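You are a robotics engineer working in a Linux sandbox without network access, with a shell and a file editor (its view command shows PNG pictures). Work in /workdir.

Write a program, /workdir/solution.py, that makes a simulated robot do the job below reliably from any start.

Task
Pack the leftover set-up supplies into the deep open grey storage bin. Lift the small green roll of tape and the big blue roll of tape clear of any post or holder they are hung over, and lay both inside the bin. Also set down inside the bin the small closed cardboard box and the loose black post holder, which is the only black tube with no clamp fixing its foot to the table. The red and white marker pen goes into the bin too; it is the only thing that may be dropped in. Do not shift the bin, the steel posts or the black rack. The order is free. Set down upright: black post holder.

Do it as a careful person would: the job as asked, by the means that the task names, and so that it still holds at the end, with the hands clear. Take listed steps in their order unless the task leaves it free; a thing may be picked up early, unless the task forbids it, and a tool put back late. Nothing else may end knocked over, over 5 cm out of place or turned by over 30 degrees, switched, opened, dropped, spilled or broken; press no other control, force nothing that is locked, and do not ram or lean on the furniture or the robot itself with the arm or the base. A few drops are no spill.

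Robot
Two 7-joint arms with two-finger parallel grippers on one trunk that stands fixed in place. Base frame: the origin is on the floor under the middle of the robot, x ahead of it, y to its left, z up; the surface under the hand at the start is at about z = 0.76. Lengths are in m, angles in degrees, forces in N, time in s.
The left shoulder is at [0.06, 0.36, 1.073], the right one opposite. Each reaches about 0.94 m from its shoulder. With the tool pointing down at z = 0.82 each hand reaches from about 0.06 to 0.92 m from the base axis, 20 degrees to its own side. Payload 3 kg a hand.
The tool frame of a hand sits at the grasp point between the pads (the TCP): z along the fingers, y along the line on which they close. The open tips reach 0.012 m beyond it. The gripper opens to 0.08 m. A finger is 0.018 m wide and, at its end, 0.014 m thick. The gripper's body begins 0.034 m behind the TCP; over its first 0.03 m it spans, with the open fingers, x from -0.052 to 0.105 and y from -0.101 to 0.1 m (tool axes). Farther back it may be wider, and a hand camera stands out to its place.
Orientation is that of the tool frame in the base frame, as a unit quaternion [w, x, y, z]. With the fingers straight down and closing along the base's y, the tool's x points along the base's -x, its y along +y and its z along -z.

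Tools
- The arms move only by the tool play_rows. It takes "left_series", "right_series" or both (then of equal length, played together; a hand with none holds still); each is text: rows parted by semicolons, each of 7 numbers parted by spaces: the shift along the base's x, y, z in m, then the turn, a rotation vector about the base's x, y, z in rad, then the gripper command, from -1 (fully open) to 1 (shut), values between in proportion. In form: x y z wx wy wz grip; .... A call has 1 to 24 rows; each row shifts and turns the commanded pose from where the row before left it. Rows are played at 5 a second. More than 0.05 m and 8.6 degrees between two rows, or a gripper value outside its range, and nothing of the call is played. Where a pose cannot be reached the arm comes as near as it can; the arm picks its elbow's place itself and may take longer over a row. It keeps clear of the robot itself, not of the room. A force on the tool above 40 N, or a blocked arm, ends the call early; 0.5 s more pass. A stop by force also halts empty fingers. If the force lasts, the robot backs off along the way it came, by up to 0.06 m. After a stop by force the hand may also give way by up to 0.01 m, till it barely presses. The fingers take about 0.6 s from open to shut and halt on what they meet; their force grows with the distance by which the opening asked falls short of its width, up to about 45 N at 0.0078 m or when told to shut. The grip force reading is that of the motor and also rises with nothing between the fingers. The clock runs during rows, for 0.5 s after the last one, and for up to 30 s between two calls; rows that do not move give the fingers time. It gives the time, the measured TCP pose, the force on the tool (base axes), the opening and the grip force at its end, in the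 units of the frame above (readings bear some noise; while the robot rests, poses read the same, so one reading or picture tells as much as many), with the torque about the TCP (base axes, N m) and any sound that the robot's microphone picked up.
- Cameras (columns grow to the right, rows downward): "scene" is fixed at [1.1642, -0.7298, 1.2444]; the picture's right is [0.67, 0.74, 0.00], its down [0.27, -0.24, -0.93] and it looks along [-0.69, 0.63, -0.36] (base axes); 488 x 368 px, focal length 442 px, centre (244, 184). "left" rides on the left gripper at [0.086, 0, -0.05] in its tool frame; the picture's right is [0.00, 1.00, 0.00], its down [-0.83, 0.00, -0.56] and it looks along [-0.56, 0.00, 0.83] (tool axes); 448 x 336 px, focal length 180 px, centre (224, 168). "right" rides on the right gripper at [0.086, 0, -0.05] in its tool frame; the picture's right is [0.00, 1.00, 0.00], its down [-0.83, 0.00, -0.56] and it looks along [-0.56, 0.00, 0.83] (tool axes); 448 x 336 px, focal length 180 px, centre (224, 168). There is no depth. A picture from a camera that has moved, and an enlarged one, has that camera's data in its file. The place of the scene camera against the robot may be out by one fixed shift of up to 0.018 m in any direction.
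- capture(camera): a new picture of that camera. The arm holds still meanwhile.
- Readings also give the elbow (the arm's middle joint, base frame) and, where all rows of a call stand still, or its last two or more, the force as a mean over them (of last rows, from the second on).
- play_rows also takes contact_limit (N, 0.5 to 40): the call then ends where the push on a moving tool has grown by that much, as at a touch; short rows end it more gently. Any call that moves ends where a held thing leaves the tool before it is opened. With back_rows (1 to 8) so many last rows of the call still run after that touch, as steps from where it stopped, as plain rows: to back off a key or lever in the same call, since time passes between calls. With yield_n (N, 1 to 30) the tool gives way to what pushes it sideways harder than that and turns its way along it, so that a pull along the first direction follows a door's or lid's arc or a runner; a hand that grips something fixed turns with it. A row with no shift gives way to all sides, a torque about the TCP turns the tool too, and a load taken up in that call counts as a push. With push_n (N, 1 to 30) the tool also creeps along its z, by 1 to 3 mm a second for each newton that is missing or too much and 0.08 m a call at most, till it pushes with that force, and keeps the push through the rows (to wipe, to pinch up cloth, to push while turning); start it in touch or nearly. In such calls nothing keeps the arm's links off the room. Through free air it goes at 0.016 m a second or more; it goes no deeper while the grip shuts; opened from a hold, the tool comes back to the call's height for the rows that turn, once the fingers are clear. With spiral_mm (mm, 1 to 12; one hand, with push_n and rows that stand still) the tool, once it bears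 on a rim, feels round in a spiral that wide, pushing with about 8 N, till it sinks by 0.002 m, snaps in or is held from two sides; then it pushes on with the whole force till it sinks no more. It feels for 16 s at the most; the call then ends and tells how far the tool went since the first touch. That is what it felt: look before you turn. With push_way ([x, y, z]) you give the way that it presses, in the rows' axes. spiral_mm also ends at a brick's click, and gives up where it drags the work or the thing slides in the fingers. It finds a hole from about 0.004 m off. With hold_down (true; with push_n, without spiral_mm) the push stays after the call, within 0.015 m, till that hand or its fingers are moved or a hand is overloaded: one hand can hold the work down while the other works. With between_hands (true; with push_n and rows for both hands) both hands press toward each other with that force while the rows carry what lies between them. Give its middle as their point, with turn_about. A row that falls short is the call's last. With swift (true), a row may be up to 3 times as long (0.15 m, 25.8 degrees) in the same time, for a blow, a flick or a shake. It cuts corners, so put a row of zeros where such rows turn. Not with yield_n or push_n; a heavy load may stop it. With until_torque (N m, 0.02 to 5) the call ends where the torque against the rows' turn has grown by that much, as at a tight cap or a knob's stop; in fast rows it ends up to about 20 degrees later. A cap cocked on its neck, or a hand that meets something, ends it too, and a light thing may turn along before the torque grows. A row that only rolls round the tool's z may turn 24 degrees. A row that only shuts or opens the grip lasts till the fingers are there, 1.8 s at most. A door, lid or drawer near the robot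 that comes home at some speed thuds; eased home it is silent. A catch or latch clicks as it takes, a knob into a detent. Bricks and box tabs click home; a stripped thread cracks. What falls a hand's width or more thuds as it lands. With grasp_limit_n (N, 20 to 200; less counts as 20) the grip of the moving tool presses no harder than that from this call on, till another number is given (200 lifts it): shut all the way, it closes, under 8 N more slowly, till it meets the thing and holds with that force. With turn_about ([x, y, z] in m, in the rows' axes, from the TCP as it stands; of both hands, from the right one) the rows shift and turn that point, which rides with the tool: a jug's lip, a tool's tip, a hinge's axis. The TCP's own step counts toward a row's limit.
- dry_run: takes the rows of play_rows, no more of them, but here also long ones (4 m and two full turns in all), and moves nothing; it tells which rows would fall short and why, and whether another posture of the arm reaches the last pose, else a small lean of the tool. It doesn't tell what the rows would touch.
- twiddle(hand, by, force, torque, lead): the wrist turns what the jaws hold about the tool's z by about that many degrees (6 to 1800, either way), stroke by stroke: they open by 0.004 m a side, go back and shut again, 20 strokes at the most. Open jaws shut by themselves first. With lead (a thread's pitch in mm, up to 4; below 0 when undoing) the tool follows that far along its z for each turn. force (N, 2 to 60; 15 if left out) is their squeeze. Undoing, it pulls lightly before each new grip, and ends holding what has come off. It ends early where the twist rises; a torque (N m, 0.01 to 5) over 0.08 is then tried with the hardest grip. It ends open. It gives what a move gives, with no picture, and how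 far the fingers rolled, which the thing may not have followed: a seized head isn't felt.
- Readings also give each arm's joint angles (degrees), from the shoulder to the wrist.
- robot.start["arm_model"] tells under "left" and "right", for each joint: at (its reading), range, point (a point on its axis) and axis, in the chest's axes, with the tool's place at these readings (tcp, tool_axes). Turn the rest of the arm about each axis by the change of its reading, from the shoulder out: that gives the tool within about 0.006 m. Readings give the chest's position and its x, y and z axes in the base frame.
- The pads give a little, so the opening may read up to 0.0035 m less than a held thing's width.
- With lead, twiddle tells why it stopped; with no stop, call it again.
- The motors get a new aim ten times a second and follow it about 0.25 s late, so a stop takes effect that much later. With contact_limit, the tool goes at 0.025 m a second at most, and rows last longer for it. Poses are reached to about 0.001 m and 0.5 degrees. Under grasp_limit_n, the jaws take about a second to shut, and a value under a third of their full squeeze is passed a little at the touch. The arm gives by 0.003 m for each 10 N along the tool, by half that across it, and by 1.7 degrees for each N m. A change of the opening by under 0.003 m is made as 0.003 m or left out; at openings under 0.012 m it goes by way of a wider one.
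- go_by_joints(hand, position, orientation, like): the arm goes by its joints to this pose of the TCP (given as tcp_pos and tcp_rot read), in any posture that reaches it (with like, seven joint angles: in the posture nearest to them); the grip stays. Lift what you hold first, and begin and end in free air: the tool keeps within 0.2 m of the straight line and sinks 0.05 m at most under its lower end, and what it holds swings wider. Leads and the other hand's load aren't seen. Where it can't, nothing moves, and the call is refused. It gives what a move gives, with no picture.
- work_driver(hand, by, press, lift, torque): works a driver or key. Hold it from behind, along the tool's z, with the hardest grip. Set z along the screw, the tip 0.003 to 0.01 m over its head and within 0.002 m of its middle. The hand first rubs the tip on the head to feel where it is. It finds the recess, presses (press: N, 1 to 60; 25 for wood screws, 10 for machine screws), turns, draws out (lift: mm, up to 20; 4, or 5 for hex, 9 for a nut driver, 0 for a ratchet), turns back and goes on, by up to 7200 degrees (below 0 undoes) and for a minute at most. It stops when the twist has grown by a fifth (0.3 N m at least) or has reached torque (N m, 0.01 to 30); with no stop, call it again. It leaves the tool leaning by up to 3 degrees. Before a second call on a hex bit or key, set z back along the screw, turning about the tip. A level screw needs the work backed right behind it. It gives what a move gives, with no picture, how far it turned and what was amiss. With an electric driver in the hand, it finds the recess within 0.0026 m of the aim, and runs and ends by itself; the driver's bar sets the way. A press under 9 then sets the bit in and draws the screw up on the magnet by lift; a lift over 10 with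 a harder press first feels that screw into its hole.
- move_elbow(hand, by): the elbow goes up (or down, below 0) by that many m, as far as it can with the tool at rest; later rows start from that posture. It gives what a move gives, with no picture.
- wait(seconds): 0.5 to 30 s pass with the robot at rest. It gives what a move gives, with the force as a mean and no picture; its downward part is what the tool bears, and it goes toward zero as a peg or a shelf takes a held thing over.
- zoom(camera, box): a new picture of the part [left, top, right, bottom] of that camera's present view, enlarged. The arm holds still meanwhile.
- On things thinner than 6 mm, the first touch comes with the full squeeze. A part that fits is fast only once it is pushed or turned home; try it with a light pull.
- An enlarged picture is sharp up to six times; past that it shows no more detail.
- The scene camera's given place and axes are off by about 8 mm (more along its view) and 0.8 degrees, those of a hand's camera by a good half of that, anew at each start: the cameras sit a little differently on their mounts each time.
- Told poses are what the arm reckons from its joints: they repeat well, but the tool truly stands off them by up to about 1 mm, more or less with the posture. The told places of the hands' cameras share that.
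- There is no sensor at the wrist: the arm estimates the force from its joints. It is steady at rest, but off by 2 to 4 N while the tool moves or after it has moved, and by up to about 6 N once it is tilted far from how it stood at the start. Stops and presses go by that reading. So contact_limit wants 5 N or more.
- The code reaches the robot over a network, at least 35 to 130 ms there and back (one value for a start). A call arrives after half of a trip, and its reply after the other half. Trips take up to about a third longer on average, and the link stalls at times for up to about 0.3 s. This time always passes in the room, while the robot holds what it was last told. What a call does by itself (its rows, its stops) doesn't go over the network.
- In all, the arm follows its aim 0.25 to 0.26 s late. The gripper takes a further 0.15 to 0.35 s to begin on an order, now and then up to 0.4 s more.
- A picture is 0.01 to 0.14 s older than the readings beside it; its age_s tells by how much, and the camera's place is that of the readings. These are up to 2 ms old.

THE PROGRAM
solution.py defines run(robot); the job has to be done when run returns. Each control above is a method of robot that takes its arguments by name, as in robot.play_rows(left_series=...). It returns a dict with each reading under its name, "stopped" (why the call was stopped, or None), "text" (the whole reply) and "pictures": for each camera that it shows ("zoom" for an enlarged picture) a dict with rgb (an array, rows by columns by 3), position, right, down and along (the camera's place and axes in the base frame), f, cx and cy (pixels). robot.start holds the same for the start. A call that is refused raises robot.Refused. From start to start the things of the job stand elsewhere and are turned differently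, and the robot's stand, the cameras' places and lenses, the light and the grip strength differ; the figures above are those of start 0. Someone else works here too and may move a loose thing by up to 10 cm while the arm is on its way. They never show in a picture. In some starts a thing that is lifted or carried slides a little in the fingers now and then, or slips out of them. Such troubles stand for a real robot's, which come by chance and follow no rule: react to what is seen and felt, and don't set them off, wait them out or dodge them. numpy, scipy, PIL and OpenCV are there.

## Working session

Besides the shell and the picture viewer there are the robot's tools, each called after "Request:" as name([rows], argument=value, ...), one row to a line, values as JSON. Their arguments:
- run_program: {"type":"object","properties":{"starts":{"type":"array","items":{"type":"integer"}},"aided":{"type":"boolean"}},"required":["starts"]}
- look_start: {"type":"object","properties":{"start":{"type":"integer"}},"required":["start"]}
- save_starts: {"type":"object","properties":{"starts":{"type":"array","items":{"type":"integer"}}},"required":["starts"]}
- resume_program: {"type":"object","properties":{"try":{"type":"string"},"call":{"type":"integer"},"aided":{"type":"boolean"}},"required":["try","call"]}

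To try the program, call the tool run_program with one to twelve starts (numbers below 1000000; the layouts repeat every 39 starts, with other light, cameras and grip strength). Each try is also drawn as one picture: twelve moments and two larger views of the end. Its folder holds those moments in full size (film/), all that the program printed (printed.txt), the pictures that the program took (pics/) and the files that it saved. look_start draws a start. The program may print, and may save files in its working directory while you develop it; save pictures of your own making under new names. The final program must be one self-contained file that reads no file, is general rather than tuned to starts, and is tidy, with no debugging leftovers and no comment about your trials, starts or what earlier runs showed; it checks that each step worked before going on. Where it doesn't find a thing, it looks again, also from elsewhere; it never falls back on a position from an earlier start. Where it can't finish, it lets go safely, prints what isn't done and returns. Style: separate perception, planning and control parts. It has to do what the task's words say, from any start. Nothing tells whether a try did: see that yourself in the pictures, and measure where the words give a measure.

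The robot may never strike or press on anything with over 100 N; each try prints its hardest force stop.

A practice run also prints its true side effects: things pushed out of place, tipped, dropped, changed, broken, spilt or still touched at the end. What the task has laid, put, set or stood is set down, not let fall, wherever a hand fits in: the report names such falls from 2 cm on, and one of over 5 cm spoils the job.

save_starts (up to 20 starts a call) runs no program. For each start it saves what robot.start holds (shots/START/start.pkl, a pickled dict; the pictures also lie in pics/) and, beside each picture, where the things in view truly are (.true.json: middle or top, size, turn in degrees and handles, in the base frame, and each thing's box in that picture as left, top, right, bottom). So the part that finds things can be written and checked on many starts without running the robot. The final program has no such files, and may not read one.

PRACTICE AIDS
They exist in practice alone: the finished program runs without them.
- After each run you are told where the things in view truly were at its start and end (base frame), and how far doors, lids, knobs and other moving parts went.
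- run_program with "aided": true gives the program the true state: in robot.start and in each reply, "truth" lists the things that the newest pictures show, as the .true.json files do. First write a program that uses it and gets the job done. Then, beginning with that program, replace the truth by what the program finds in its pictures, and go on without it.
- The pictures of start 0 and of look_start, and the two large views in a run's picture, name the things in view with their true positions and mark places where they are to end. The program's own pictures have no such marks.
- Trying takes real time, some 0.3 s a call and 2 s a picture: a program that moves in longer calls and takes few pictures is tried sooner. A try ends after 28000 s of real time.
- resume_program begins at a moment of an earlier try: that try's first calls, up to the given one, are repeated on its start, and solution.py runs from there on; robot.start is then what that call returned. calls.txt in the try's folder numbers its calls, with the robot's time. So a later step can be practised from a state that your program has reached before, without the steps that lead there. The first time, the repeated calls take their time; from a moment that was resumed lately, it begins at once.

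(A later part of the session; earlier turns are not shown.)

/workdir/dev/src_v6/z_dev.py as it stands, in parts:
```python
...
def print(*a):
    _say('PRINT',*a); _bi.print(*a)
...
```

View /workdir/dev/v/m.png

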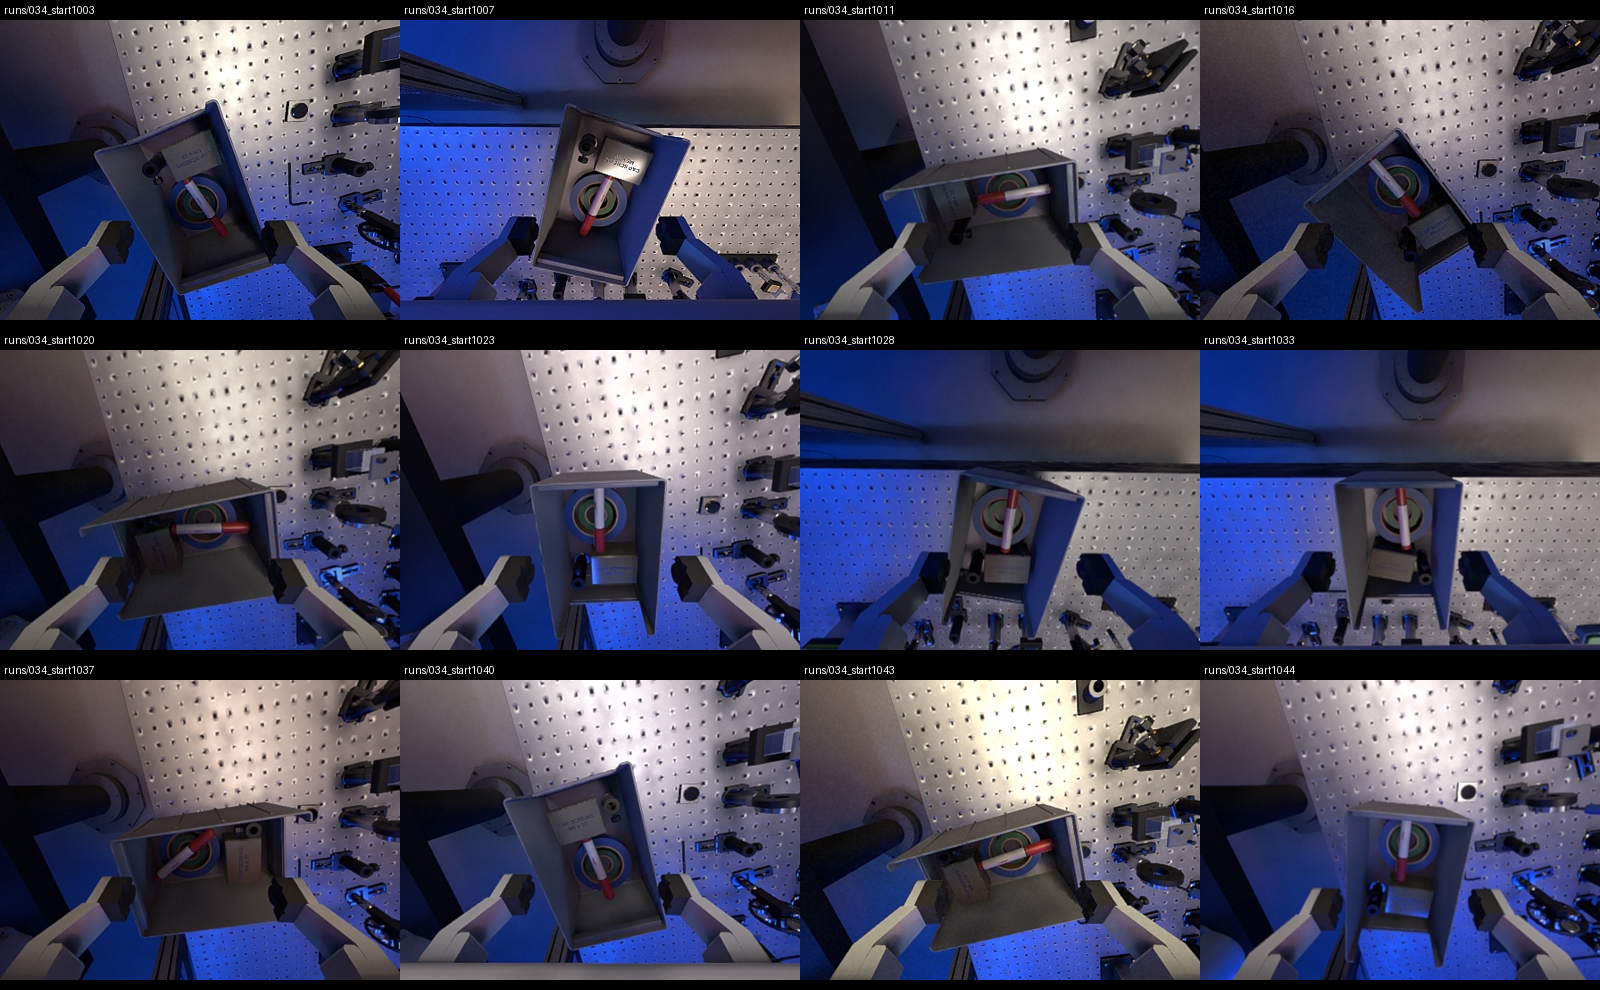

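Request:
run_program(starts=[2028,2029,2031,2032,2035,2040,2043,2045,2050,2053,2062,2066], aided=false)

```text
start 2028: the program ran to its end; ended at 474 s after 279 calls; force stops 0; side effects: none; picture: runs/043_start2028/film.png
truly, at the start (base frame, m): masking tape middle [0.57, 0.033, 0.772], turned -90.0 degrees; parts bin top [0.524, -0.217, 0.764], turned 83.0 degrees; short screw box middle [0.673, -0.514, 0.785], turned -178.0 degrees; insulating tape middle [0.71, 0.235, 0.784], turned -90.0 degrees; tall post holder middle [0.565, 0.05, 0.795], turned -90.0 degrees; marker pen middle [0.618, 0.269, 0.769], turned 62.0 degrees; parts bin middle [0.524, -0.217, 0.822], turned 83.0 degrees; upper mirror knob middle [0.717, 0.018, 0.862], turned to 0.0 degrees (shut 0.0, open 120.0); beam shutter middle [0.76, -0.442, 0.865], slid to 0.0 (shut 0.0, open 0.025); lower mirror knob middle [0.741, 0.042, 0.828], turned to 0.0 degrees (shut 0.0, open 120.0); long optical post middle [0.71, 0.229, 0.803], turned -90.0 degrees; short optical post middle [0.71, 0.19, 0.791], turned -90.0 degrees; filter wheel middle [0.784, -0.368, 0.845], turned to 0.0 degrees (shut 0.0, open 270.0); post rack middle [0.71, 0.17, 0.773], turned -90.0 degrees; hex key middle [0.685, -0.29, 0.762], turned -90.0 degrees; medium optical post middle [0.8, 0.12, 0.79], turned -90.0 degrees
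truly, at the end (base frame, m): masking tape middle [0.493, -0.222, 0.789], turned -36.0 degrees; parts bin top [0.524, -0.217, 0.764], turned 83.0 degrees; short screw box middle [0.583, -0.245, 0.789], turned -100.0 degrees; insulating tape middle [0.463, -0.204, 0.773], turned 101.0 degrees; tall post holder middle [0.589, -0.184, 0.799], turned 91.0 degrees; marker pen middle [0.494, -0.242, 0.807], turned 27.0 degrees; parts bin middle [0.524, -0.217, 0.822], turned 83.0 degrees
truly, parts that move: upper mirror knob turns from 0 (shut) to 120 (open) degrees: 0 at the start, 0 to 0 on the way, 0 at the end; beam shutter slides from 0 (shut) to 25 (open) mm: 0 at the start, 0 to 0 on the way, 0 at the end; lower mirror knob turns from 0 (shut) to 120 (open) degrees: 0 at the start, 0 to 0 on the way, 0 at the end; filter wheel turns from 0 (shut) to 270 (open) degrees: 0 at the start, 0 to 0 on the way, 0 at the end; waveplate lever turns from 0 (shut) to 46 (open) degrees: -0 at the start, -0 to -0 on the way, -0 at the end; emission button slides from 0 (shut) to 4 (open) mm: -0 at the start, -0 to -0 on the way, -0 at the end; laser key switch turns from 0 (shut) to 90 (open) degrees: 0 at the start, 0 to 0 on the way, 0 at the end
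Everything is in the bin.

start 2029: the program ran to its end; ended at 512 s after 311 calls; force stops 0; side effects: none; picture: runs/043_start2029/film.png
truly, at the start (base frame, m): masking tape middle [0.52, 0.083, 0.772], turned -90.0 degrees; parts bin top [0.482, -0.167, 0.764], turned -162.0 degrees; short screw box middle [0.426, -0.465, 0.785], turned 137.0 degrees; insulating tape middle [0.66, 0.285, 0.784], turned -90.0 degrees; tall post holder middle [0.515, 0.1, 0.795], turned -90.0 degrees; marker pen middle [0.541, 0.356, 0.769], turned -95.0 degrees; parts bin middle [0.482, -0.167, 0.822], turned -162.0 degrees; beam shutter middle [0.71, -0.392, 0.865], slid to 0.0 (shut 0.0, open 0.025); filter wheel middle [0.734, -0.318, 0.845], turned to 0.0 degrees (shut 0.0, open 270.0); upper mirror knob middle [0.667, 0.068, 0.862], turned to 0.0 degrees (shut 0.0, open 120.0); waveplate lever middle [0.714, -0.129, 0.854], turned to -0.0 degrees (shut 0.0, open 46.0); long optical post middle [0.66, 0.279, 0.803], turned -90.0 degrees; short optical post middle [0.66, 0.24, 0.791], turned -90.0 degrees; lower mirror knob middle [0.691, 0.092, 0.828], turned to 0.0 degrees (shut 0.0, open 120.0); hex key middle [0.635, -0.24, 0.762], turned -90.0 degrees; beam block on its post middle [0.87, -0.31, 0.825], turned 0.0 degrees
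truly, at the end (base frame, m): masking tape middle [0.485, -0.207, 0.776], turned -60.0 degrees; parts bin top [0.482, -0.167, 0.764], turned -162.0 degrees; short screw box middle [0.483, -0.11, 0.789], turned 12.0 degrees; insulating tape middle [0.483, -0.206, 0.773], turned -124.0 degrees; tall post holder middle [0.421, -0.12, 0.799], turned -154.0 degrees; marker pen middle [0.441, -0.218, 0.799], turned -79.0 degrees; parts bin middle [0.482, -0.167, 0.822], turned -162.0 degrees
truly, parts that move: beam shutter slides from 0 (shut) to 25 (open) mm: 0 at the start, 0 to 0 on the way, 0 at the end; filter wheel turns from 0 (shut) to 270 (open) degrees: 0 at the start, 0 to 0 on the way, 0 at the end; upper mirror knob turns from 0 (shut) to 120 (open) degrees: 0 at the start, 0 to 0 on the way, 0 at the end; waveplate lever turns from 0 (shut) to 46 (open) degrees: -0 at the start, -0 to -0 on the way, -0 at the end; lower mirror knob turns from 0 (shut) to 120 (open) degrees: 0 at the start, 0 to 0 on the way, 0 at the end; laser key switch turns from 0 (shut) to 90 (open) degrees: 0 at the start, 0 to 0 on the way, 0 at the end; meter hold button slides from 0 (shut) to 4 (open) mm: -0 at the start, -0 to -0 on the way, -0 at the end
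Everything is in the bin.

start 2031: the program ran to its end; ended at 572 s after 336 calls; force stops 0; side effects: none; picture: runs/043_start2031/film.png
truly, at the start (base frame, m): masking tape middle [0.57, 0.033, 0.772], turned -90.0 degrees; parts bin top [0.505, -0.253, 0.764], turned 75.0 degrees; short screw box middle [0.487, -0.404, 0.785], turned -174.0 degrees; insulating tape middle [0.71, 0.235, 0.784], turned -90.0 degrees; tall post holder middle [0.565, 0.05, 0.795], turned -90.0 degrees; marker pen middle [0.616, 0.402, 0.769], turned -88.0 degrees; parts bin middle [0.505, -0.253, 0.822], turned 75.0 degrees; beam shutter middle [0.76, -0.442, 0.865], slid to 0.0 (shut 0.0, open 0.025); filter wheel middle [0.784, -0.368, 0.845], turned to 0.0 degrees (shut 0.0, open 270.0); hex key middle [0.685, -0.29, 0.762], turned -90.0 degrees; waveplate lever middle [0.764, -0.178, 0.854], turned to -0.0 degrees (shut 0.0, open 46.0); cured mirror middle [0.683, -0.15, 0.768], turned -98.0 degrees
truly, at the end (base frame, m): masking tape middle [0.471, -0.255, 0.776], turned -49.0 degrees; parts bin top [0.505, -0.253, 0.764], turned 75.0 degrees; short screw box middle [0.559, -0.288, 0.789], turned -112.0 degrees; insulating tape middle [0.469, -0.253, 0.773], turned 59.0 degrees; tall post holder middle [0.574, -0.226, 0.799], turned 88.0 degrees; marker pen middle [0.464, -0.248, 0.799], turned 146.0 degrees; parts bin middle [0.505, -0.253, 0.822], turned 75.0 degrees
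truly, parts that move: beam shutter slides from 0 (shut) to 25 (open) mm: 0 at the start, 0 to 0 on the way, 0 at the end; filter wheel turns from 0 (shut) to 270 (open) degrees: 0 at the start, 0 to 0 on the way, 0 at the end; waveplate lever turns from 0 (shut) to 46 (open) degrees: -0 at the start, -0 to -0 on the way, -0 at the end; upper mirror knob turns from 0 (shut) to 120 (open) degrees: 0 at the start, 0 to 0 on the way, 0 at the end; lower mirror knob turns from 0 (shut) to 120 (open) degrees: 0 at the start, 0 to 0 on the way, 0 at the end; pump laser shutter slides from 0 (shut) to 40 (open) mm: 40 at the start, 40 to 40 on the way, 40 at the end
green tape: it cannot be set down there as it is held
Everything is in the bin.

start 2032: the program ran to its end; ended at 601 s after 364 calls; force stops 0; side effects: none; picture: runs/043_start2032/film.png
truly, at the start (base frame, m): masking tape middle [0.72, 0.083, 0.772], turned -90.0 degrees; parts bin top [0.646, -0.163, 0.764], turned -10.0 degrees; short screw box middle [0.707, -0.364, 0.785], turned 70.0 degrees; insulating tape middle [0.86, 0.285, 0.784], turned -90.0 degrees; tall post holder middle [0.715, 0.1, 0.795], turned -90.0 degrees; marker pen middle [0.841, 0.423, 0.769], turned 149.0 degrees; parts bin middle [0.646, -0.163, 0.822], turned -10.0 degrees; upper mirror knob middle [0.867, 0.068, 0.862], turned to 0.0 degrees (shut 0.0, open 120.0); hex key middle [0.835, -0.24, 0.762], turned -90.0 degrees
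truly, at the end (base frame, m): masking tape middle [0.659, -0.13, 0.776], turned -40.0 degrees; parts bin top [0.646, -0.163, 0.764], turned -10.0 degrees; short screw box middle [0.616, -0.219, 0.789], turned 174.0 degrees; insulating tape middle [0.662, -0.128, 0.773], turned -14.0 degrees; tall post holder middle [0.679, -0.232, 0.799], turned -9.0 degrees; marker pen middle [0.659, -0.125, 0.798], turned 80.0 degrees; parts bin middle [0.646, -0.163, 0.822], turned -10.0 degrees
truly, parts that move: upper mirror knob turns from 0 (shut) to 120 (open) degrees: 0 at the start, 0 to 0 on the way, 0 at the end; lower mirror knob turns from 0 (shut) to 120 (open) degrees: 0 at the start, 0 to 0 on the way, 0 at the end; waveplate lever turns from 0 (shut) to 46 (open) degrees: -0 at the start, -0 to -0 on the way, -0 at the end; filter wheel turns from 0 (shut) to 270 (open) degrees: 0 at the start, 0 to 0 on the way, 0 at the end; beam shutter slides from 0 (shut) to 25 (open) mm: 0 at the start, 0 to 0 on the way, 0 at the end; pump button slides from 0 (shut) to 4 (open) mm: -0 at the start, -0 to -0 on the way, -0 at the end; pump line valve knob turns from 0 (shut) to 90 (open) degrees: 0 at the start, 0 to 0 on the way, 0 at the end
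box: it is not to be seen where it was
Everything is in the bin.

start 2035: the program ran to its end; ended at 503 s after 293 calls; force stops 0; side effects: none; picture: runs/043_start2035/film.png
truly, at the start (base frame, m): masking tape middle [0.57, 0.183, 0.772], turned -90.0 degrees; parts bin top [0.507, -0.043, 0.764], turned -112.0 degrees; short screw box middle [0.538, -0.358, 0.785], turned -90.0 degrees; insulating tape middle [0.71, 0.385, 0.784], turned -90.0 degrees; tall post holder middle [0.566, 0.2, 0.795], turned -90.0 degrees; marker pen middle [0.435, 0.583, 0.769], turned 53.0 degrees; parts bin middle [0.507, -0.043, 0.822], turned -112.0 degrees; beam shutter middle [0.76, -0.292, 0.865], slid to 0.0 (shut 0.0, open 0.025); upper mirror knob middle [0.717, 0.168, 0.862], turned to 0.0 degrees (shut 0.0, open 120.0); filter wheel middle [0.784, -0.218, 0.845], turned to 0.0 degrees (shut 0.0, open 270.0); waveplate lever middle [0.764, -0.029, 0.854], turned to -0.0 degrees (shut 0.0, open 46.0); long optical post middle [0.71, 0.379, 0.803], turned -90.0 degrees; lower mirror knob middle [0.741, 0.192, 0.828], turned to 0.0 degrees (shut 0.0, open 120.0); hex key middle [0.685, -0.14, 0.762], turned -90.0 degrees; short optical post middle [0.71, 0.34, 0.791], turned -90.0 degrees; post rack middle [0.71, 0.32, 0.773], turned -90.0 degrees
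truly, at the end (base frame, m): masking tape middle [0.538, -0.049, 0.776], turned 144.0 degrees; parts bin top [0.507, -0.043, 0.764], turned -112.0 degrees; short screw box middle [0.443, -0.038, 0.789], turned -110.0 degrees; insulating tape middle [0.543, -0.048, 0.773], turned 55.0 degrees; tall post holder middle [0.467, 0.023, 0.799], turned -100.0 degrees; marker pen middle [0.539, -0.06, 0.798], turned -11.0 degrees; parts bin middle [0.507, -0.043, 0.822], turned -112.0 degrees
truly, parts that move: beam shutter slides from 0 (shut) to 25 (open) mm: 0 at the start, 0 to 0 on the way, 0 at the end; upper mirror knob turns from 0 (shut) to 120 (open) degrees: 0 at the start, 0 to 0 on the way, 0 at the end; filter wheel turns from 0 (shut) to 270 (open) degrees: 0 at the start, 0 to 0 on the way, 0 at the end; waveplate lever turns from 0 (shut) to 46 (open) degrees: -0 at the start, -0 to -0 on the way, -0 at the end; lower mirror knob turns from 0 (shut) to 120 (open) degrees: 0 at the start, 0 to 0 on the way, 0 at the end
Everything is in the bin.

start 2040: the program ran to its end; ended at 589 s after 342 calls; force stops 0; side effects: none; picture: runs/043_start2040/film.png
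truly, at the start (base frame, m): masking tape middle [0.67, 0.133, 0.772], turned -90.0 degrees; parts bin top [0.646, -0.128, 0.764], turned -173.0 degrees; short screw box middle [0.75, -0.445, 0.785], turned 133.0 degrees; insulating tape middle [0.81, 0.335, 0.784], turned -90.0 degrees; tall post holder middle [0.665, 0.15, 0.795], turned -90.0 degrees; marker pen middle [0.64, 0.457, 0.769], turned 69.0 degrees; parts bin middle [0.646, -0.128, 0.822], turned -173.0 degrees; upper mirror knob middle [0.817, 0.118, 0.862], turned to 0.0 degrees (shut 0.0, open 120.0); long optical post middle [0.81, 0.329, 0.803], turned -90.0 degrees; short optical post middle [0.81, 0.29, 0.791], turned -90.0 degrees; lower mirror knob middle [0.841, 0.142, 0.828], turned to 0.0 degrees (shut 0.0, open 120.0); post rack middle [0.81, 0.27, 0.773], turned -90.0 degrees
truly, at the end (base frame, m): masking tape middle [0.644, -0.159, 0.776], turned 157.0 degrees; parts bin top [0.646, -0.128, 0.764], turned -173.0 degrees; short screw box middle [0.62, -0.07, 0.789], turned -169.0 degrees; insulating tape middle [0.644, -0.162, 0.773], turned -141.0 degrees; tall post holder middle [0.683, -0.06, 0.799], turned -161.0 degrees; marker pen middle [0.659, -0.163, 0.798], turned -84.0 degrees; parts bin middle [0.646, -0.128, 0.822], turned -173.0 degrees
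truly, parts that move: upper mirror knob turns from 0 (shut) to 120 (open) degrees: 0 at the start, 0 to 0 on the way, 0 at the end; lower mirror knob turns from 0 (shut) to 120 (open) degrees: 0 at the start, 0 to 0 on the way, 0 at the end; waveplate lever turns from 0 (shut) to 46 (open) degrees: -0 at the start, -0 to -0 on the way, -0 at the end; filter wheel turns from 0 (shut) to 270 (open) degrees: 0 at the start, 0 to 0 on the way, 0 at the end; beam shutter slides from 0 (shut) to 25 (open) mm: 0 at the start, 0 to 0 on the way, 0 at the end; emission button slides from 0 (shut) to 4 (open) mm: -0 at the start, -0 to -0 on the way, -0 at the end; laser key switch turns from 0 (shut) to 90 (open) degrees: 0 at the start, 0 to 0 on the way, 0 at the end; pump laser shutter slides from 0 (shut) to 40 (open) mm: 40 at the start, 40 to 40 on the way, 40 at the end
box: stopped (right hand): the held thing left the tool; the commanded pose is now the measured one
marker pen: stopped in row 11 (left hand): the held thing left the tool; the commanded pose is now the measured one
Everything is in the bin.

start 2043: the program ran to its end; ended at 532 s after 287 calls; force stops 0; side effects: deck holder tipped; picture: runs/043_start2043/film.png
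truly, at the start (base frame, m): masking tape middle [0.57, 0.033, 0.772], turned -90.0 degrees; parts bin top [0.471, -0.167, 0.764], turned 176.0 degrees; short screw box middle [0.478, -0.546, 0.785], turned -79.0 degrees; insulating tape middle [0.71, 0.235, 0.784], turned -90.0 degrees; tall post holder middle [0.565, 0.05, 0.795], turned -90.0 degrees; marker pen middle [0.477, 0.384, 0.769], turned 71.0 degrees; parts bin middle [0.471, -0.167, 0.822], turned 176.0 degrees; upper mirror knob middle [0.717, 0.018, 0.862], turned to 0.0 degrees (shut 0.0, open 120.0); beam shutter middle [0.76, -0.442, 0.865], slid to 0.0 (shut 0.0, open 0.025); lower mirror knob middle [0.741, 0.042, 0.828], turned to 0.0 degrees (shut 0.0, open 120.0); filter wheel middle [0.784, -0.368, 0.845], turned to 0.0 degrees (shut 0.0, open 270.0); long optical post middle [0.71, 0.229, 0.803], turned -90.0 degrees; short optical post middle [0.71, 0.19, 0.791], turned -90.0 degrees; waveplate lever middle [0.764, -0.178, 0.854], turned to -0.0 degrees (shut 0.0, open 46.0); post rack middle [0.71, 0.17, 0.773], turned -90.0 degrees; hex key middle [0.685, -0.29, 0.762], turned -90.0 degrees
truly, at the end (base frame, m): masking tape middle [0.462, -0.215, 0.784], turned -86.0 degrees; parts bin top [0.471, -0.167, 0.764], turned 176.0 degrees; short screw box middle [0.471, -0.096, 0.802], turned -5.0 degrees; insulating tape middle [0.46, -0.207, 0.773], turned -176.0 degrees; tall post holder middle [0.456, -0.148, 0.778], turned 79.0 degrees; marker pen middle [0.489, -0.214, 0.805], turned -109.0 degrees; parts bin middle [0.471, -0.167, 0.822], turned 176.0 degrees
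truly, parts that move: upper mirror knob turns from 0 (shut) to 120 (open) degrees: 0 at the start, 0 to 0 on the way, 0 at the end; beam shutter slides from 0 (shut) to 25 (open) mm: 0 at the start, 0 to 0 on the way, 0 at the end; lower mirror knob turns from 0 (shut) to 120 (open) degrees: 0 at the start, 0 to 0 on the way, 0 at the end; filter wheel turns from 0 (shut) to 270 (open) degrees: 0 at the start, 0 to 0 on the way, 0 at the end; waveplate lever turns from 0 (shut) to 46 (open) degrees: -0 at the start, -0 to -0 on the way, -0 at the end; curing box drawer slides from 0 (shut) to 135 (open) mm: 0 at the start, 0 to 0 on the way, 0 at the end; pump laser shutter slides from 0 (shut) to 40 (open) mm: 40 at the start, 40 to 40 on the way, 40 at the end
post holder: stopped (left hand): the held thing left the tool; the commanded pose is now the measured one
Not done: post holder

start 2045: the program ran to its end; ended at 553 s after 317 calls; force stops 0; side effects: none; picture: runs/043_start2045/film.png
truly, at the start (base frame, m): masking tape middle [0.62, 0.133, 0.772], turned -90.0 degrees; parts bin top [0.548, -0.19, 0.764], turned 152.0 degrees; short screw box middle [0.648, -0.384, 0.785], turned 173.0 degrees; insulating tape middle [0.76, 0.335, 0.784], turned -90.0 degrees; tall post holder middle [0.615, 0.15, 0.795], turned -90.0 degrees; marker pen middle [0.65, 0.514, 0.769], turned 81.0 degrees; parts bin middle [0.548, -0.19, 0.822], turned 152.0 degrees; beam shutter middle [0.81, -0.342, 0.865], slid to 0.0 (shut 0.0, open 0.025); upper mirror knob middle [0.767, 0.118, 0.862], turned to 0.0 degrees (shut 0.0, open 120.0); filter wheel middle [0.834, -0.268, 0.845], turned to 0.0 degrees (shut 0.0, open 270.0); waveplate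 lever middle [0.814, -0.079, 0.854], turned to -0.0 degrees (shut 0.0, open 46.0); hex key middle [0.735, -0.19, 0.762], turned -90.0 degrees; lower mirror knob middle [0.791, 0.142, 0.828], turned to 0.0 degrees (shut 0.0, open 120.0); cured mirror middle [0.733, -0.05, 0.768], turned -98.0 degrees; short optical post middle [0.76, 0.29, 0.791], turned -90.0 degrees; long optical post middle [0.76, 0.329, 0.803], turned -90.0 degrees
truly, at the end (base frame, m): masking tape middle [0.534, -0.218, 0.776], turned 54.0 degrees; parts bin top [0.548, -0.19, 0.764], turned 152.0 degrees; short screw box middle [0.559, -0.128, 0.789], turned 154.0 degrees; insulating tape middle [0.533, -0.219, 0.773], turned -173.0 degrees; tall post holder middle [0.618, -0.159, 0.799], turned 163.0 degrees; marker pen middle [0.537, -0.234, 0.797], turned -130.0 degrees; parts bin middle [0.548, -0.19, 0.822], turned 152.0 degrees
truly, parts that move: beam shutter slides from 0 (shut) to 25 (open) mm: 0 at the start, 0 to 0 on the way, 0 at the end; upper mirror knob turns from 0 (shut) to 120 (open) degrees: 0 at the start, 0 to 0 on the way, 0 at the end; filter wheel turns from 0 (shut) to 270 (open) degrees: 0 at the start, 0 to 0 on the way, 0 at the end; waveplate lever turns from 0 (shut) to 46 (open) degrees: -0 at the start, -0 to -0 on the way, -0 at the end; lower mirror knob turns from 0 (shut) to 120 (open) degrees: 0 at the start, 0 to 0 on the way, 0 at the end
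marker pen: it is not to be seen where it was
Everything is in the bin.

start 2050: the program ran to its end; ended at 606 s after 349 calls; force stops 0; side effects: post tipped; post was pushed out of place; picture: runs/043_start2050/film.png
truly, at the start (base frame, m): masking tape middle [0.72, 0.133, 0.772], turned -90.0 degrees; parts bin top [0.643, -0.185, 0.764], turned 177.0 degrees; short screw box middle [0.639, -0.403, 0.785], turned -104.0 degrees; insulating tape middle [0.86, 0.335, 0.784], turned -90.0 degrees; tall post holder middle [0.715, 0.15, 0.795], turned -90.0 degrees; marker pen middle [0.742, 0.357, 0.769], turned 175.0 degrees; parts bin middle [0.643, -0.185, 0.822], turned 177.0 degrees; upper mirror knob middle [0.867, 0.118, 0.862], turned to 0.0 degrees (shut 0.0, open 120.0); lower mirror knob middle [0.891, 0.142, 0.828], turned to 0.0 degrees (shut 0.0, open 120.0); short optical post middle [0.86, 0.29, 0.791], turned -90.0 degrees; long optical post middle [0.86, 0.329, 0.803], turned -90.0 degrees; post rack middle [0.86, 0.27, 0.773], turned -90.0 degrees
truly, at the end (base frame, m): masking tape middle [0.65, -0.217, 0.776], turned -150.0 degrees; parts bin top [0.643, -0.185, 0.764], turned 177.0 degrees; short screw box middle [0.628, -0.123, 0.789], turned -179.0 degrees; insulating tape middle [0.647, -0.218, 0.773], turned -59.0 degrees; tall post holder middle [0.692, -0.126, 0.799], turned 176.0 degrees; marker pen middle [0.641, -0.227, 0.798], turned 103.0 degrees; parts bin middle [0.643, -0.185, 0.822], turned 177.0 degrees
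truly, parts that move: upper mirror knob turns from 0 (shut) to 120 (open) degrees: 0 at the start, 0 to 0 on the way, 0 at the end; lower mirror knob turns from 0 (shut) to 120 (open) degrees: 0 at the start, 0 to 0 on the way, 0 at the end; waveplate lever turns from 0 (shut) to 46 (open) degrees: -0 at the start, -0 to -0 on the way, -0 at the end; filter wheel turns from 0 (shut) to 270 (open) degrees: 0 at the start, 0 to 0 on the way, 0 at the end; beam shutter slides from 0 (shut) to 25 (open) mm: 0 at the start, 0 to 0 on the way, 0 at the end; pump laser shutter slides from 0 (shut) to 40 (open) mm: 40 at the start, 40 to 40 on the way, 40 at the end
green tape: stopped in row 10 (left hand): the held thing left the tool; the commanded pose is now the measured one
green tape: stopped in row 5 (left hand): the held thing left the tool; the commanded pose is now the measured one
blue tape: it is not to be seen where it was
Everything is in the bin.

start 2053: the program ran to its end; ended at 644 s after 403 calls; force stops 0; side effects: none; picture: runs/043_start2053/film.png
truly, at the start (base frame, m): masking tape middle [0.52, 0.233, 0.772], turned -90.0 degrees; parts bin top [0.459, -0.003, 0.764], turned 125.0 degrees; short screw box middle [0.616, -0.233, 0.785], turned -84.0 degrees; insulating tape middle [0.66, 0.435, 0.784], turned -90.0 degrees; tall post holder middle [0.516, 0.25, 0.795], turned -90.0 degrees; marker pen middle [0.566, 0.459, 0.769], turned -74.0 degrees; parts bin middle [0.459, -0.003, 0.822], turned 125.0 degrees; beam shutter middle [0.71, -0.242, 0.865], slid to 0.0 (shut 0.0, open 0.025); filter wheel middle [0.734, -0.168, 0.845], turned to 0.0 degrees (shut 0.0, open 270.0); waveplate lever middle [0.714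, 0.021, 0.854], turned to -0.0 degrees (shut 0.0, open 46.0); hex key middle [0.635, -0.09, 0.762], turned -90.0 degrees; upper mirror knob middle [0.667, 0.218, 0.862], turned to 0.0 degrees (shut 0.0, open 120.0); cured mirror middle [0.633, 0.05, 0.768], turned -98.0 degrees; long optical post middle [0.66, 0.429, 0.803], turned -90.0 degrees; short optical post middle [0.66, 0.39, 0.791], turned -90.0 degrees; lower mirror knob middle [0.691, 0.242, 0.828], turned to 0.0 degrees (shut 0.0, open 120.0)
truly, at the end (base frame, m): masking tape middle [0.424, -0.02, 0.776], turned -126.0 degrees; parts bin top [0.459, -0.003, 0.764], turned 125.0 degrees; short screw box middle [0.514, 0.014, 0.789], turned -56.0 degrees; insulating tape middle [0.424, -0.022, 0.773], turned 156.0 degrees; tall post holder middle [0.485, 0.071, 0.799], turned 130.0 degrees; marker pen middle [0.422, -0.028, 0.799], turned -167.0 degrees; parts bin middle [0.459, -0.003, 0.822], turned 125.0 degrees
truly, parts that move: beam shutter slides from 0 (shut) to 25 (open) mm: 0 at the start, 0 to 0 on the way, 0 at the end; filter wheel turns from 0 (shut) to 270 (open) degrees: 0 at the start, 0 to 0 on the way, 0 at the end; waveplate lever turns from 0 (shut) to 46 (open) degrees: -0 at the start, -0 to -0 on the way, -0 at the end; upper mirror knob turns from 0 (shut) to 120 (open) degrees: 0 at the start, 0 to 0 on the way, 0 at the end; lower mirror knob turns from 0 (shut) to 120 (open) degrees: 0 at the start, 0 to 0 on the way, 0 at the end; laser key switch turns from 0 (shut) to 90 (open) degrees: 0 at the start, 0 to 0 on the way, 0 at the end; emission button slides from 0 (shut) to 4 (open) mm: -0 at the start, -0 to -0 on the way, -0 at the end; meter hold button slides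 from 0 (shut) to 4 (open) mm: -0 at the start, -0 to -0 on the way, -0 at the end
blue tape: stopped in row 7 (left hand): the held thing left the tool; the commanded pose is now the measured one
Everything is in the bin.

start 2062: the program ran to its end; ended at 493 s after 294 calls; force stops 0; side effects: none; picture: runs/043_start2062/film.png
truly, at the start (base frame, m): masking tape middle [0.67, 0.083, 0.772], turned -90.0 degrees; parts bin top [0.598, -0.177, 0.764], turned -166.0 degrees; short screw box middle [0.578, -0.389, 0.785], turned -26.0 degrees; insulating tape middle [0.81, 0.285, 0.784], turned -90.0 degrees; tall post holder middle [0.665, 0.1, 0.795], turned -90.0 degrees; marker pen middle [0.549, 0.245, 0.769], turned 119.0 degrees; parts bin middle [0.598, -0.177, 0.822], turned -166.0 degrees; beam shutter middle [0.86, -0.392, 0.865], slid to 0.0 (shut 0.0, open 0.025); upper mirror knob middle [0.817, 0.068, 0.862], turned to 0.0 degrees (shut 0.0, open 120.0); filter wheel middle [0.884, -0.318, 0.845], turned to 0.0 degrees (shut 0.0, open 270.0); long optical post middle [0.81, 0.279, 0.803], turned -90.0 degrees; hex key middle [0.785, -0.24, 0.762], turned -90.0 degrees; short optical post middle [0.81, 0.24, 0.791], turned -90.0 degrees; lower mirror knob middle [0.841, 0.092, 0.828], turned to 0.0 degrees (shut 0.0, open 120.0); post rack middle [0.81, 0.22, 0.773], turned -90.0 degrees; waveplate lever middle [0.864, -0.129, 0.854], turned to -0.0 degrees (shut 0.0, open 46.0)
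truly, at the end (base frame, m): masking tape middle [0.599, -0.218, 0.776], turned 164.0 degrees; parts bin top [0.598, -0.177, 0.764], turned -166.0 degrees; short screw box middle [0.564, -0.131, 0.789], turned -165.0 degrees; insulating tape middle [0.602, -0.218, 0.773], turned -149.0 degrees; tall post holder middle [0.626, -0.105, 0.799], turned -154.0 degrees; marker pen middle [0.599, -0.223, 0.799], turned 106.0 degrees; parts bin middle [0.598, -0.177, 0.822], turned -166.0 degrees
truly, parts that move: beam shutter slides from 0 (shut) to 25 (open) mm: 0 at the start, 0 to 0 on the way, 0 at the end; upper mirror knob turns from 0 (shut) to 120 (open) degrees: 0 at the start, 0 to 0 on the way, 0 at the end; filter wheel turns from 0 (shut) to 270 (open) degrees: 0 at the start, 0 to 0 on the way, 0 at the end; lower mirror knob turns from 0 (shut) to 120 (open) degrees: 0 at the start, 0 to 0 on the way, 0 at the end; waveplate lever turns from 0 (shut) to 46 (open) degrees: -0 at the start, -0 to -0 on the way, -0 at the end
box: it is not to be seen where it was
Everything is in the bin.

start 2066: the program ran to its end; ended at 502 s after 311 calls; force stops 0; side effects: none; picture: runs/043_start2066/film.png
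truly, at the start (base frame, m): masking tape middle [0.52, 0.183, 0.772], turned -90.0 degrees; parts bin top [0.457, -0.022, 0.764], turned -120.0 degrees; short screw box middle [0.566, -0.35, 0.785], turned -164.0 degrees; insulating tape middle [0.66, 0.385, 0.784], turned -90.0 degrees; tall post holder middle [0.515, 0.2, 0.795], turned -90.0 degrees; marker pen middle [0.542, 0.366, 0.769], turned -10.0 degrees; parts bin middle [0.457, -0.022, 0.822], turned -120.0 degrees; upper mirror knob middle [0.667, 0.168, 0.862], turned to 0.0 degrees (shut 0.0, open 120.0); lower mirror knob middle [0.691, 0.192, 0.828], turned to 0.0 degrees (shut 0.0, open 120.0); long optical post middle [0.66, 0.379, 0.803], turned -90.0 degrees; short optical post middle [0.66, 0.34, 0.791], turned -90.0 degrees; post rack middle [0.66, 0.32, 0.773], turned -90.0 degrees; medium optical post middle [0.75, 0.27, 0.79], turned -90.0 degrees; waveplate lever middle [0.714, -0.028, 0.854], turned to -0.0 degrees (shut 0.0, open 46.0); freshly glued mirror middle [0.75, 0.35, 0.768], turned -80.0 degrees; beam shutter middle [0.71, -0.292, 0.865], slid to 0.0 (shut 0.0, open 0.025)
truly, at the end (base frame, m): masking tape middle [0.491, -0.031, 0.776], turned 130.0 degrees; parts bin top [0.457, -0.022, 0.764], turned -120.0 degrees; short screw box middle [0.396, -0.011, 0.789], turned -117.0 degrees; insulating tape middle [0.496, -0.031, 0.773], turned 59.0 degrees; tall post holder middle [0.426, 0.048, 0.799], turned -108.0 degrees; marker pen middle [0.489, -0.043, 0.798], turned -39.0 degrees; parts bin middle [0.457, -0.022, 0.822], turned -120.0 degrees
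truly, parts that move: upper mirror knob turns from 0 (shut) to 120 (open) degrees: 0 at the start, 0 to 0 on the way, 0 at the end; lower mirror knob turns from 0 (shut) to 120 (open) degrees: 0 at the start, 0 to 0 on the way, 0 at the end; waveplate lever turns from 0 (shut) to 46 (open) degrees: -0 at the start, -0 to -0 on the way, -0 at the end; beam shutter slides from 0 (shut) to 25 (open) mm: 0 at the start, 0 to 0 on the way, 0 at the end; filter wheel turns from 0 (shut) to 270 (open) degrees: 0 at the start, 0 to 0 on the way, 0 at the end; laser key switch turns from 0 (shut) to 90 (open) degrees: 0 at the start, 0 to 0 on the way, 0 at the end; meter hold button slides from 0 (shut) to 4 (open) mm: -0 at the start, -0 to -0 on the way, -0 at the end; emission button slides from 0 (shut) to 4 (open) mm: -0 at the start, -0 to -0 on the way, -0 at the end
Everything is in the bin.
```

View /workdir/runs/043_start2043/film.png

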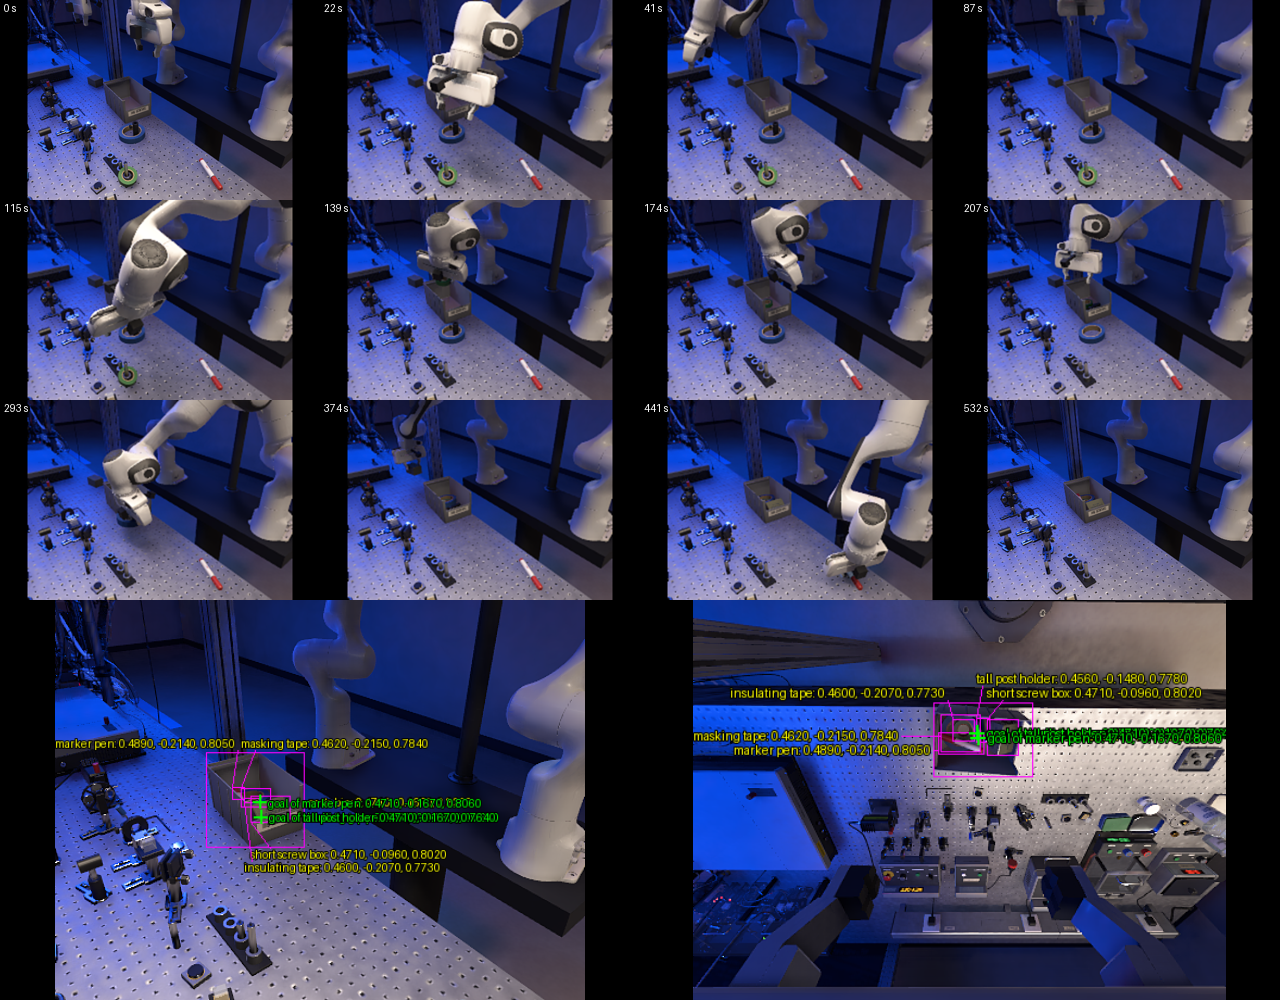

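View /workdir/runs/043_start2050/film.png

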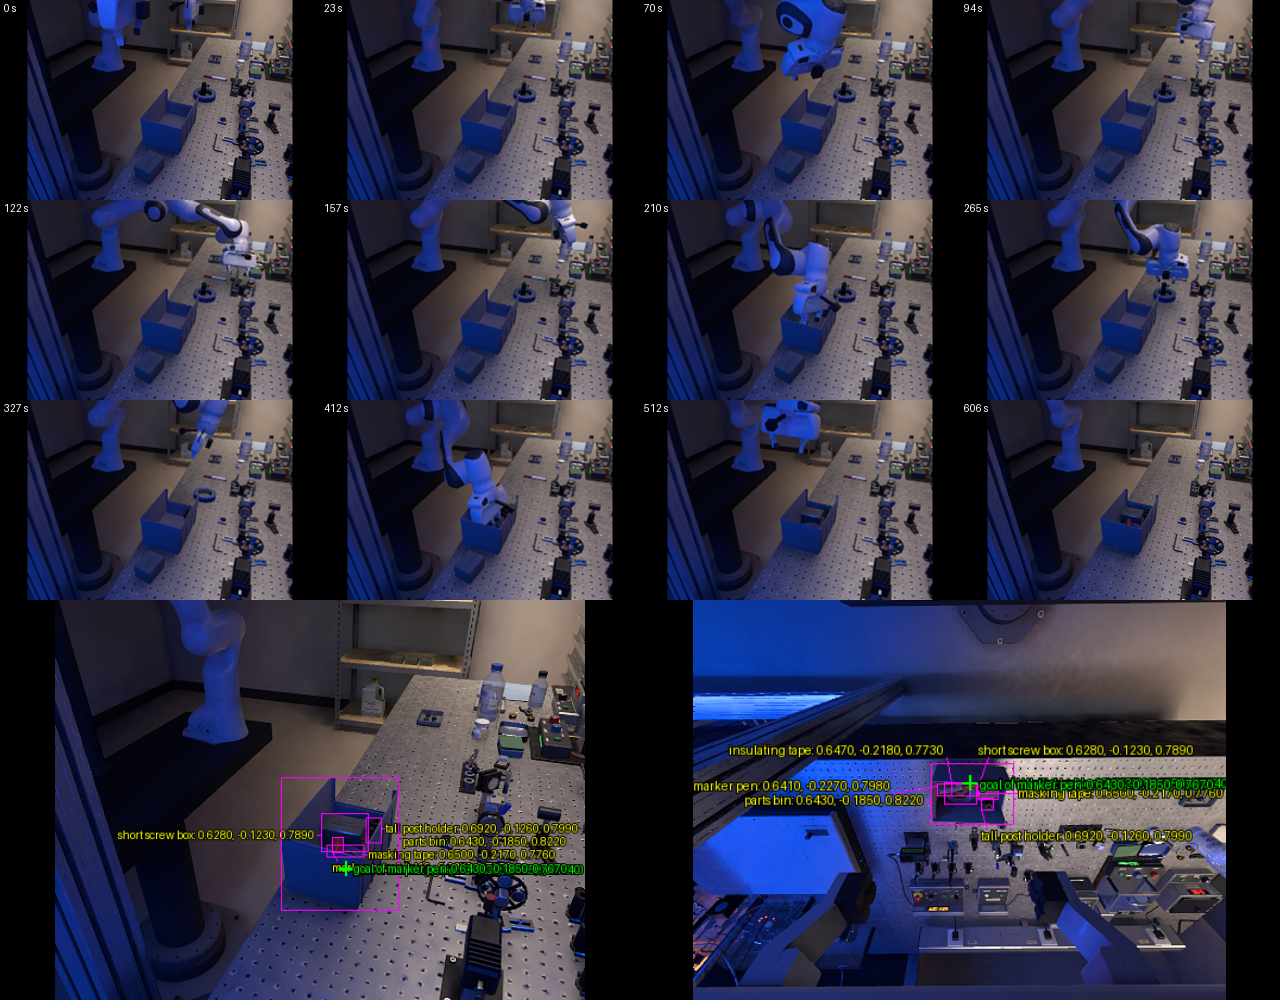

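```bash
cd /workdir; cmp solution.py dev/final_v6.py && echo final-in-place; for s in 2043 2050; do echo; echo $s; sed -n 55,190p runs/043_start$s/calls.txt | awk '{d=$2-p; p=$2; s=$4; if(s=="play_rows")s="R"; if(s=="go_by_joints")s="J"; if(s=="capture")s="c"; printf "%d:%s%.1f ", $1, s, d}'; done
```

```text
final-in-place

2043
55:J89.2 56:J1.6 57:J1.5 58:J1.6 59:c0.1 60:J2.4 61:c0.1 62:J2.5 63:J3.1 64:c0.0 65:J6.8 66:J2.1 67:J2.1 68:J1.9 69:J1.0 70:R1.1 71:R4.4 72:c0.0 73:R2.3 74:c0.1 75:R0.9 76:R1.5 77:R1.0 78:R3.8 79:R1.7 80:R1.6 81:c0.0 82:J1.7 83:J1.2 84:J2.0 85:J1.2 86:c0.1 87:R3.5 88:R2.1 89:R1.5 90:R1.7 91:R2.2 92:R1.2 93:J1.1 94:c0.1 95:J2.0 96:J2.0 97:c0.1 98:J1.8 99:J2.2 100:c0.0 101:J3.0 102:J1.2 103:c0.1 104:J2.2 105:J1.8 106:c0.0 107:J1.8 108:J1.7 109:c0.1 110:R3.0 111:J1.8 112:J1.9 113:R1.1 114:R3.7 115:c0.1 116:R2.6 117:c0.0 118:R1.3 119:R1.6 120:R0.9 121:R3.8 122:R1.5 123:c0.1 124:J2.8 125:wait2.0 126:R1.4 127:J1.5 128:c0.0 129:J2.1 130:J1.8 131:c0.0 132:J1.8 133:J1.8 134:c0.1 135:J31.7 136:c0.0 137:J2.8 138:J2.0 139:c0.0 140:J1.9 141:J2.1 142:c0.0 143:J4.9 144:J1.7 145:c0.1 146:J2.2 147:J1.8 148:c0.0 149:J2.6 150:J1.8 151:c0.0 152:R8.8 153:J0.9 154:R1.2 155:R4.7 156:c0.1 157:R2.1 158:c0.1 159:R0.9 160:R1.4 161:R0.9 162:R3.8 163:R1.7 164:R1.6 165:c0.0 166:J2.8 167:J1.0 168:c0.1 169:R2.8 170:R5.3 171:R1.5 172:R1.7 173:R2.2 174:R1.6 175:J0.9 176:c0.0 177:J2.0 178:J2.1 179:c0.0 180:J1.8 181:J2.2 182:c0.0 183:J4.5 184:J1.8 185:J1.7 186:J1.5 187:J1.4 188:J1.3 189:J1.4 190:c0.1 
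2050
55:J101.1 56:J2.7 57:c0.1 58:J4.6 59:J2.6 60:J2.1 61:J2.2 62:J1.0 63:R1.1 64:R4.4 65:c0.1 66:R2.2 67:c0.0 68:R1.0 69:R2.1 70:R1.0 71:R2.6 72:wait2.1 73:R2.1 74:R1.5 75:wait2.1 76:R1.0 77:R1.8 78:J1.0 79:J1.9 80:c0.1 81:J2.8 82:J2.0 83:J1.1 84:c0.1 85:J1.1 86:J2.5 87:J2.7 88:c0.1 89:J8.5 90:J2.7 91:J2.5 92:J0.9 93:R1.2 94:R4.4 95:c0.1 96:R2.3 97:c0.1 98:R1.0 99:R2.1 100:R1.0 101:R3.8 102:R1.8 103:R1.5 104:c0.1 105:J1.8 106:J2.0 107:J2.1 108:J2.1 109:J3.1 110:c0.1 111:R2.9 112:R1.8 113:R1.2 114:R1.8 115:R2.2 116:J2.2 117:J1.9 118:J1.6 119:J1.4 120:J1.6 121:J1.5 122:J1.6 123:c0.0 124:J2.0 125:J1.9 126:c0.1 127:J2.2 128:J2.1 129:c0.1 130:J3.2 131:J1.8 132:J1.9 133:R1.1 134:J2.0 135:J1.4 136:J1.6 137:c0.1 138:J2.6 139:J1.9 140:c0.0 141:J2.8 142:c0.1 143:R3.2 144:J2.0 145:J1.9 146:R1.1 147:R3.6 148:c0.1 149:R2.5 150:c0.1 151:R1.3 152:R2.1 153:R1.0 154:R3.8 155:R1.6 156:c0.1 157:J2.3 158:J1.9 159:c0.1 160:R2.7 161:R3.0 162:wait2.1 163:R1.2 164:R1.8 165:R2.2 166:J1.8 167:J1.8 168:J1.7 169:J1.5 170:J2.2 171:J1.3 172:J1.4 173:c0.1 174:J1.8 175:J1.9 176:c0.0 177:J2.1 178:J2.1 179:c0.1 180:J3.5 181:J1.9 182:J1.9 183:R1.1 184:J1.4 185:J1.5 186:J1.8 187:c0.1 188:J1.8 189:J1.9 190:c0.0 
```

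```bash
cd /workdir; cat > solution.py <<'E'
def run(robot):
    print("\n".join(l for l in robot.start["text"].split("\n") if l.startswith(("left_tcp", "left_f", "left_g", "left_m", "stop"))))
    robot.capture(camera="left")
E
```

```text
(no output)
```

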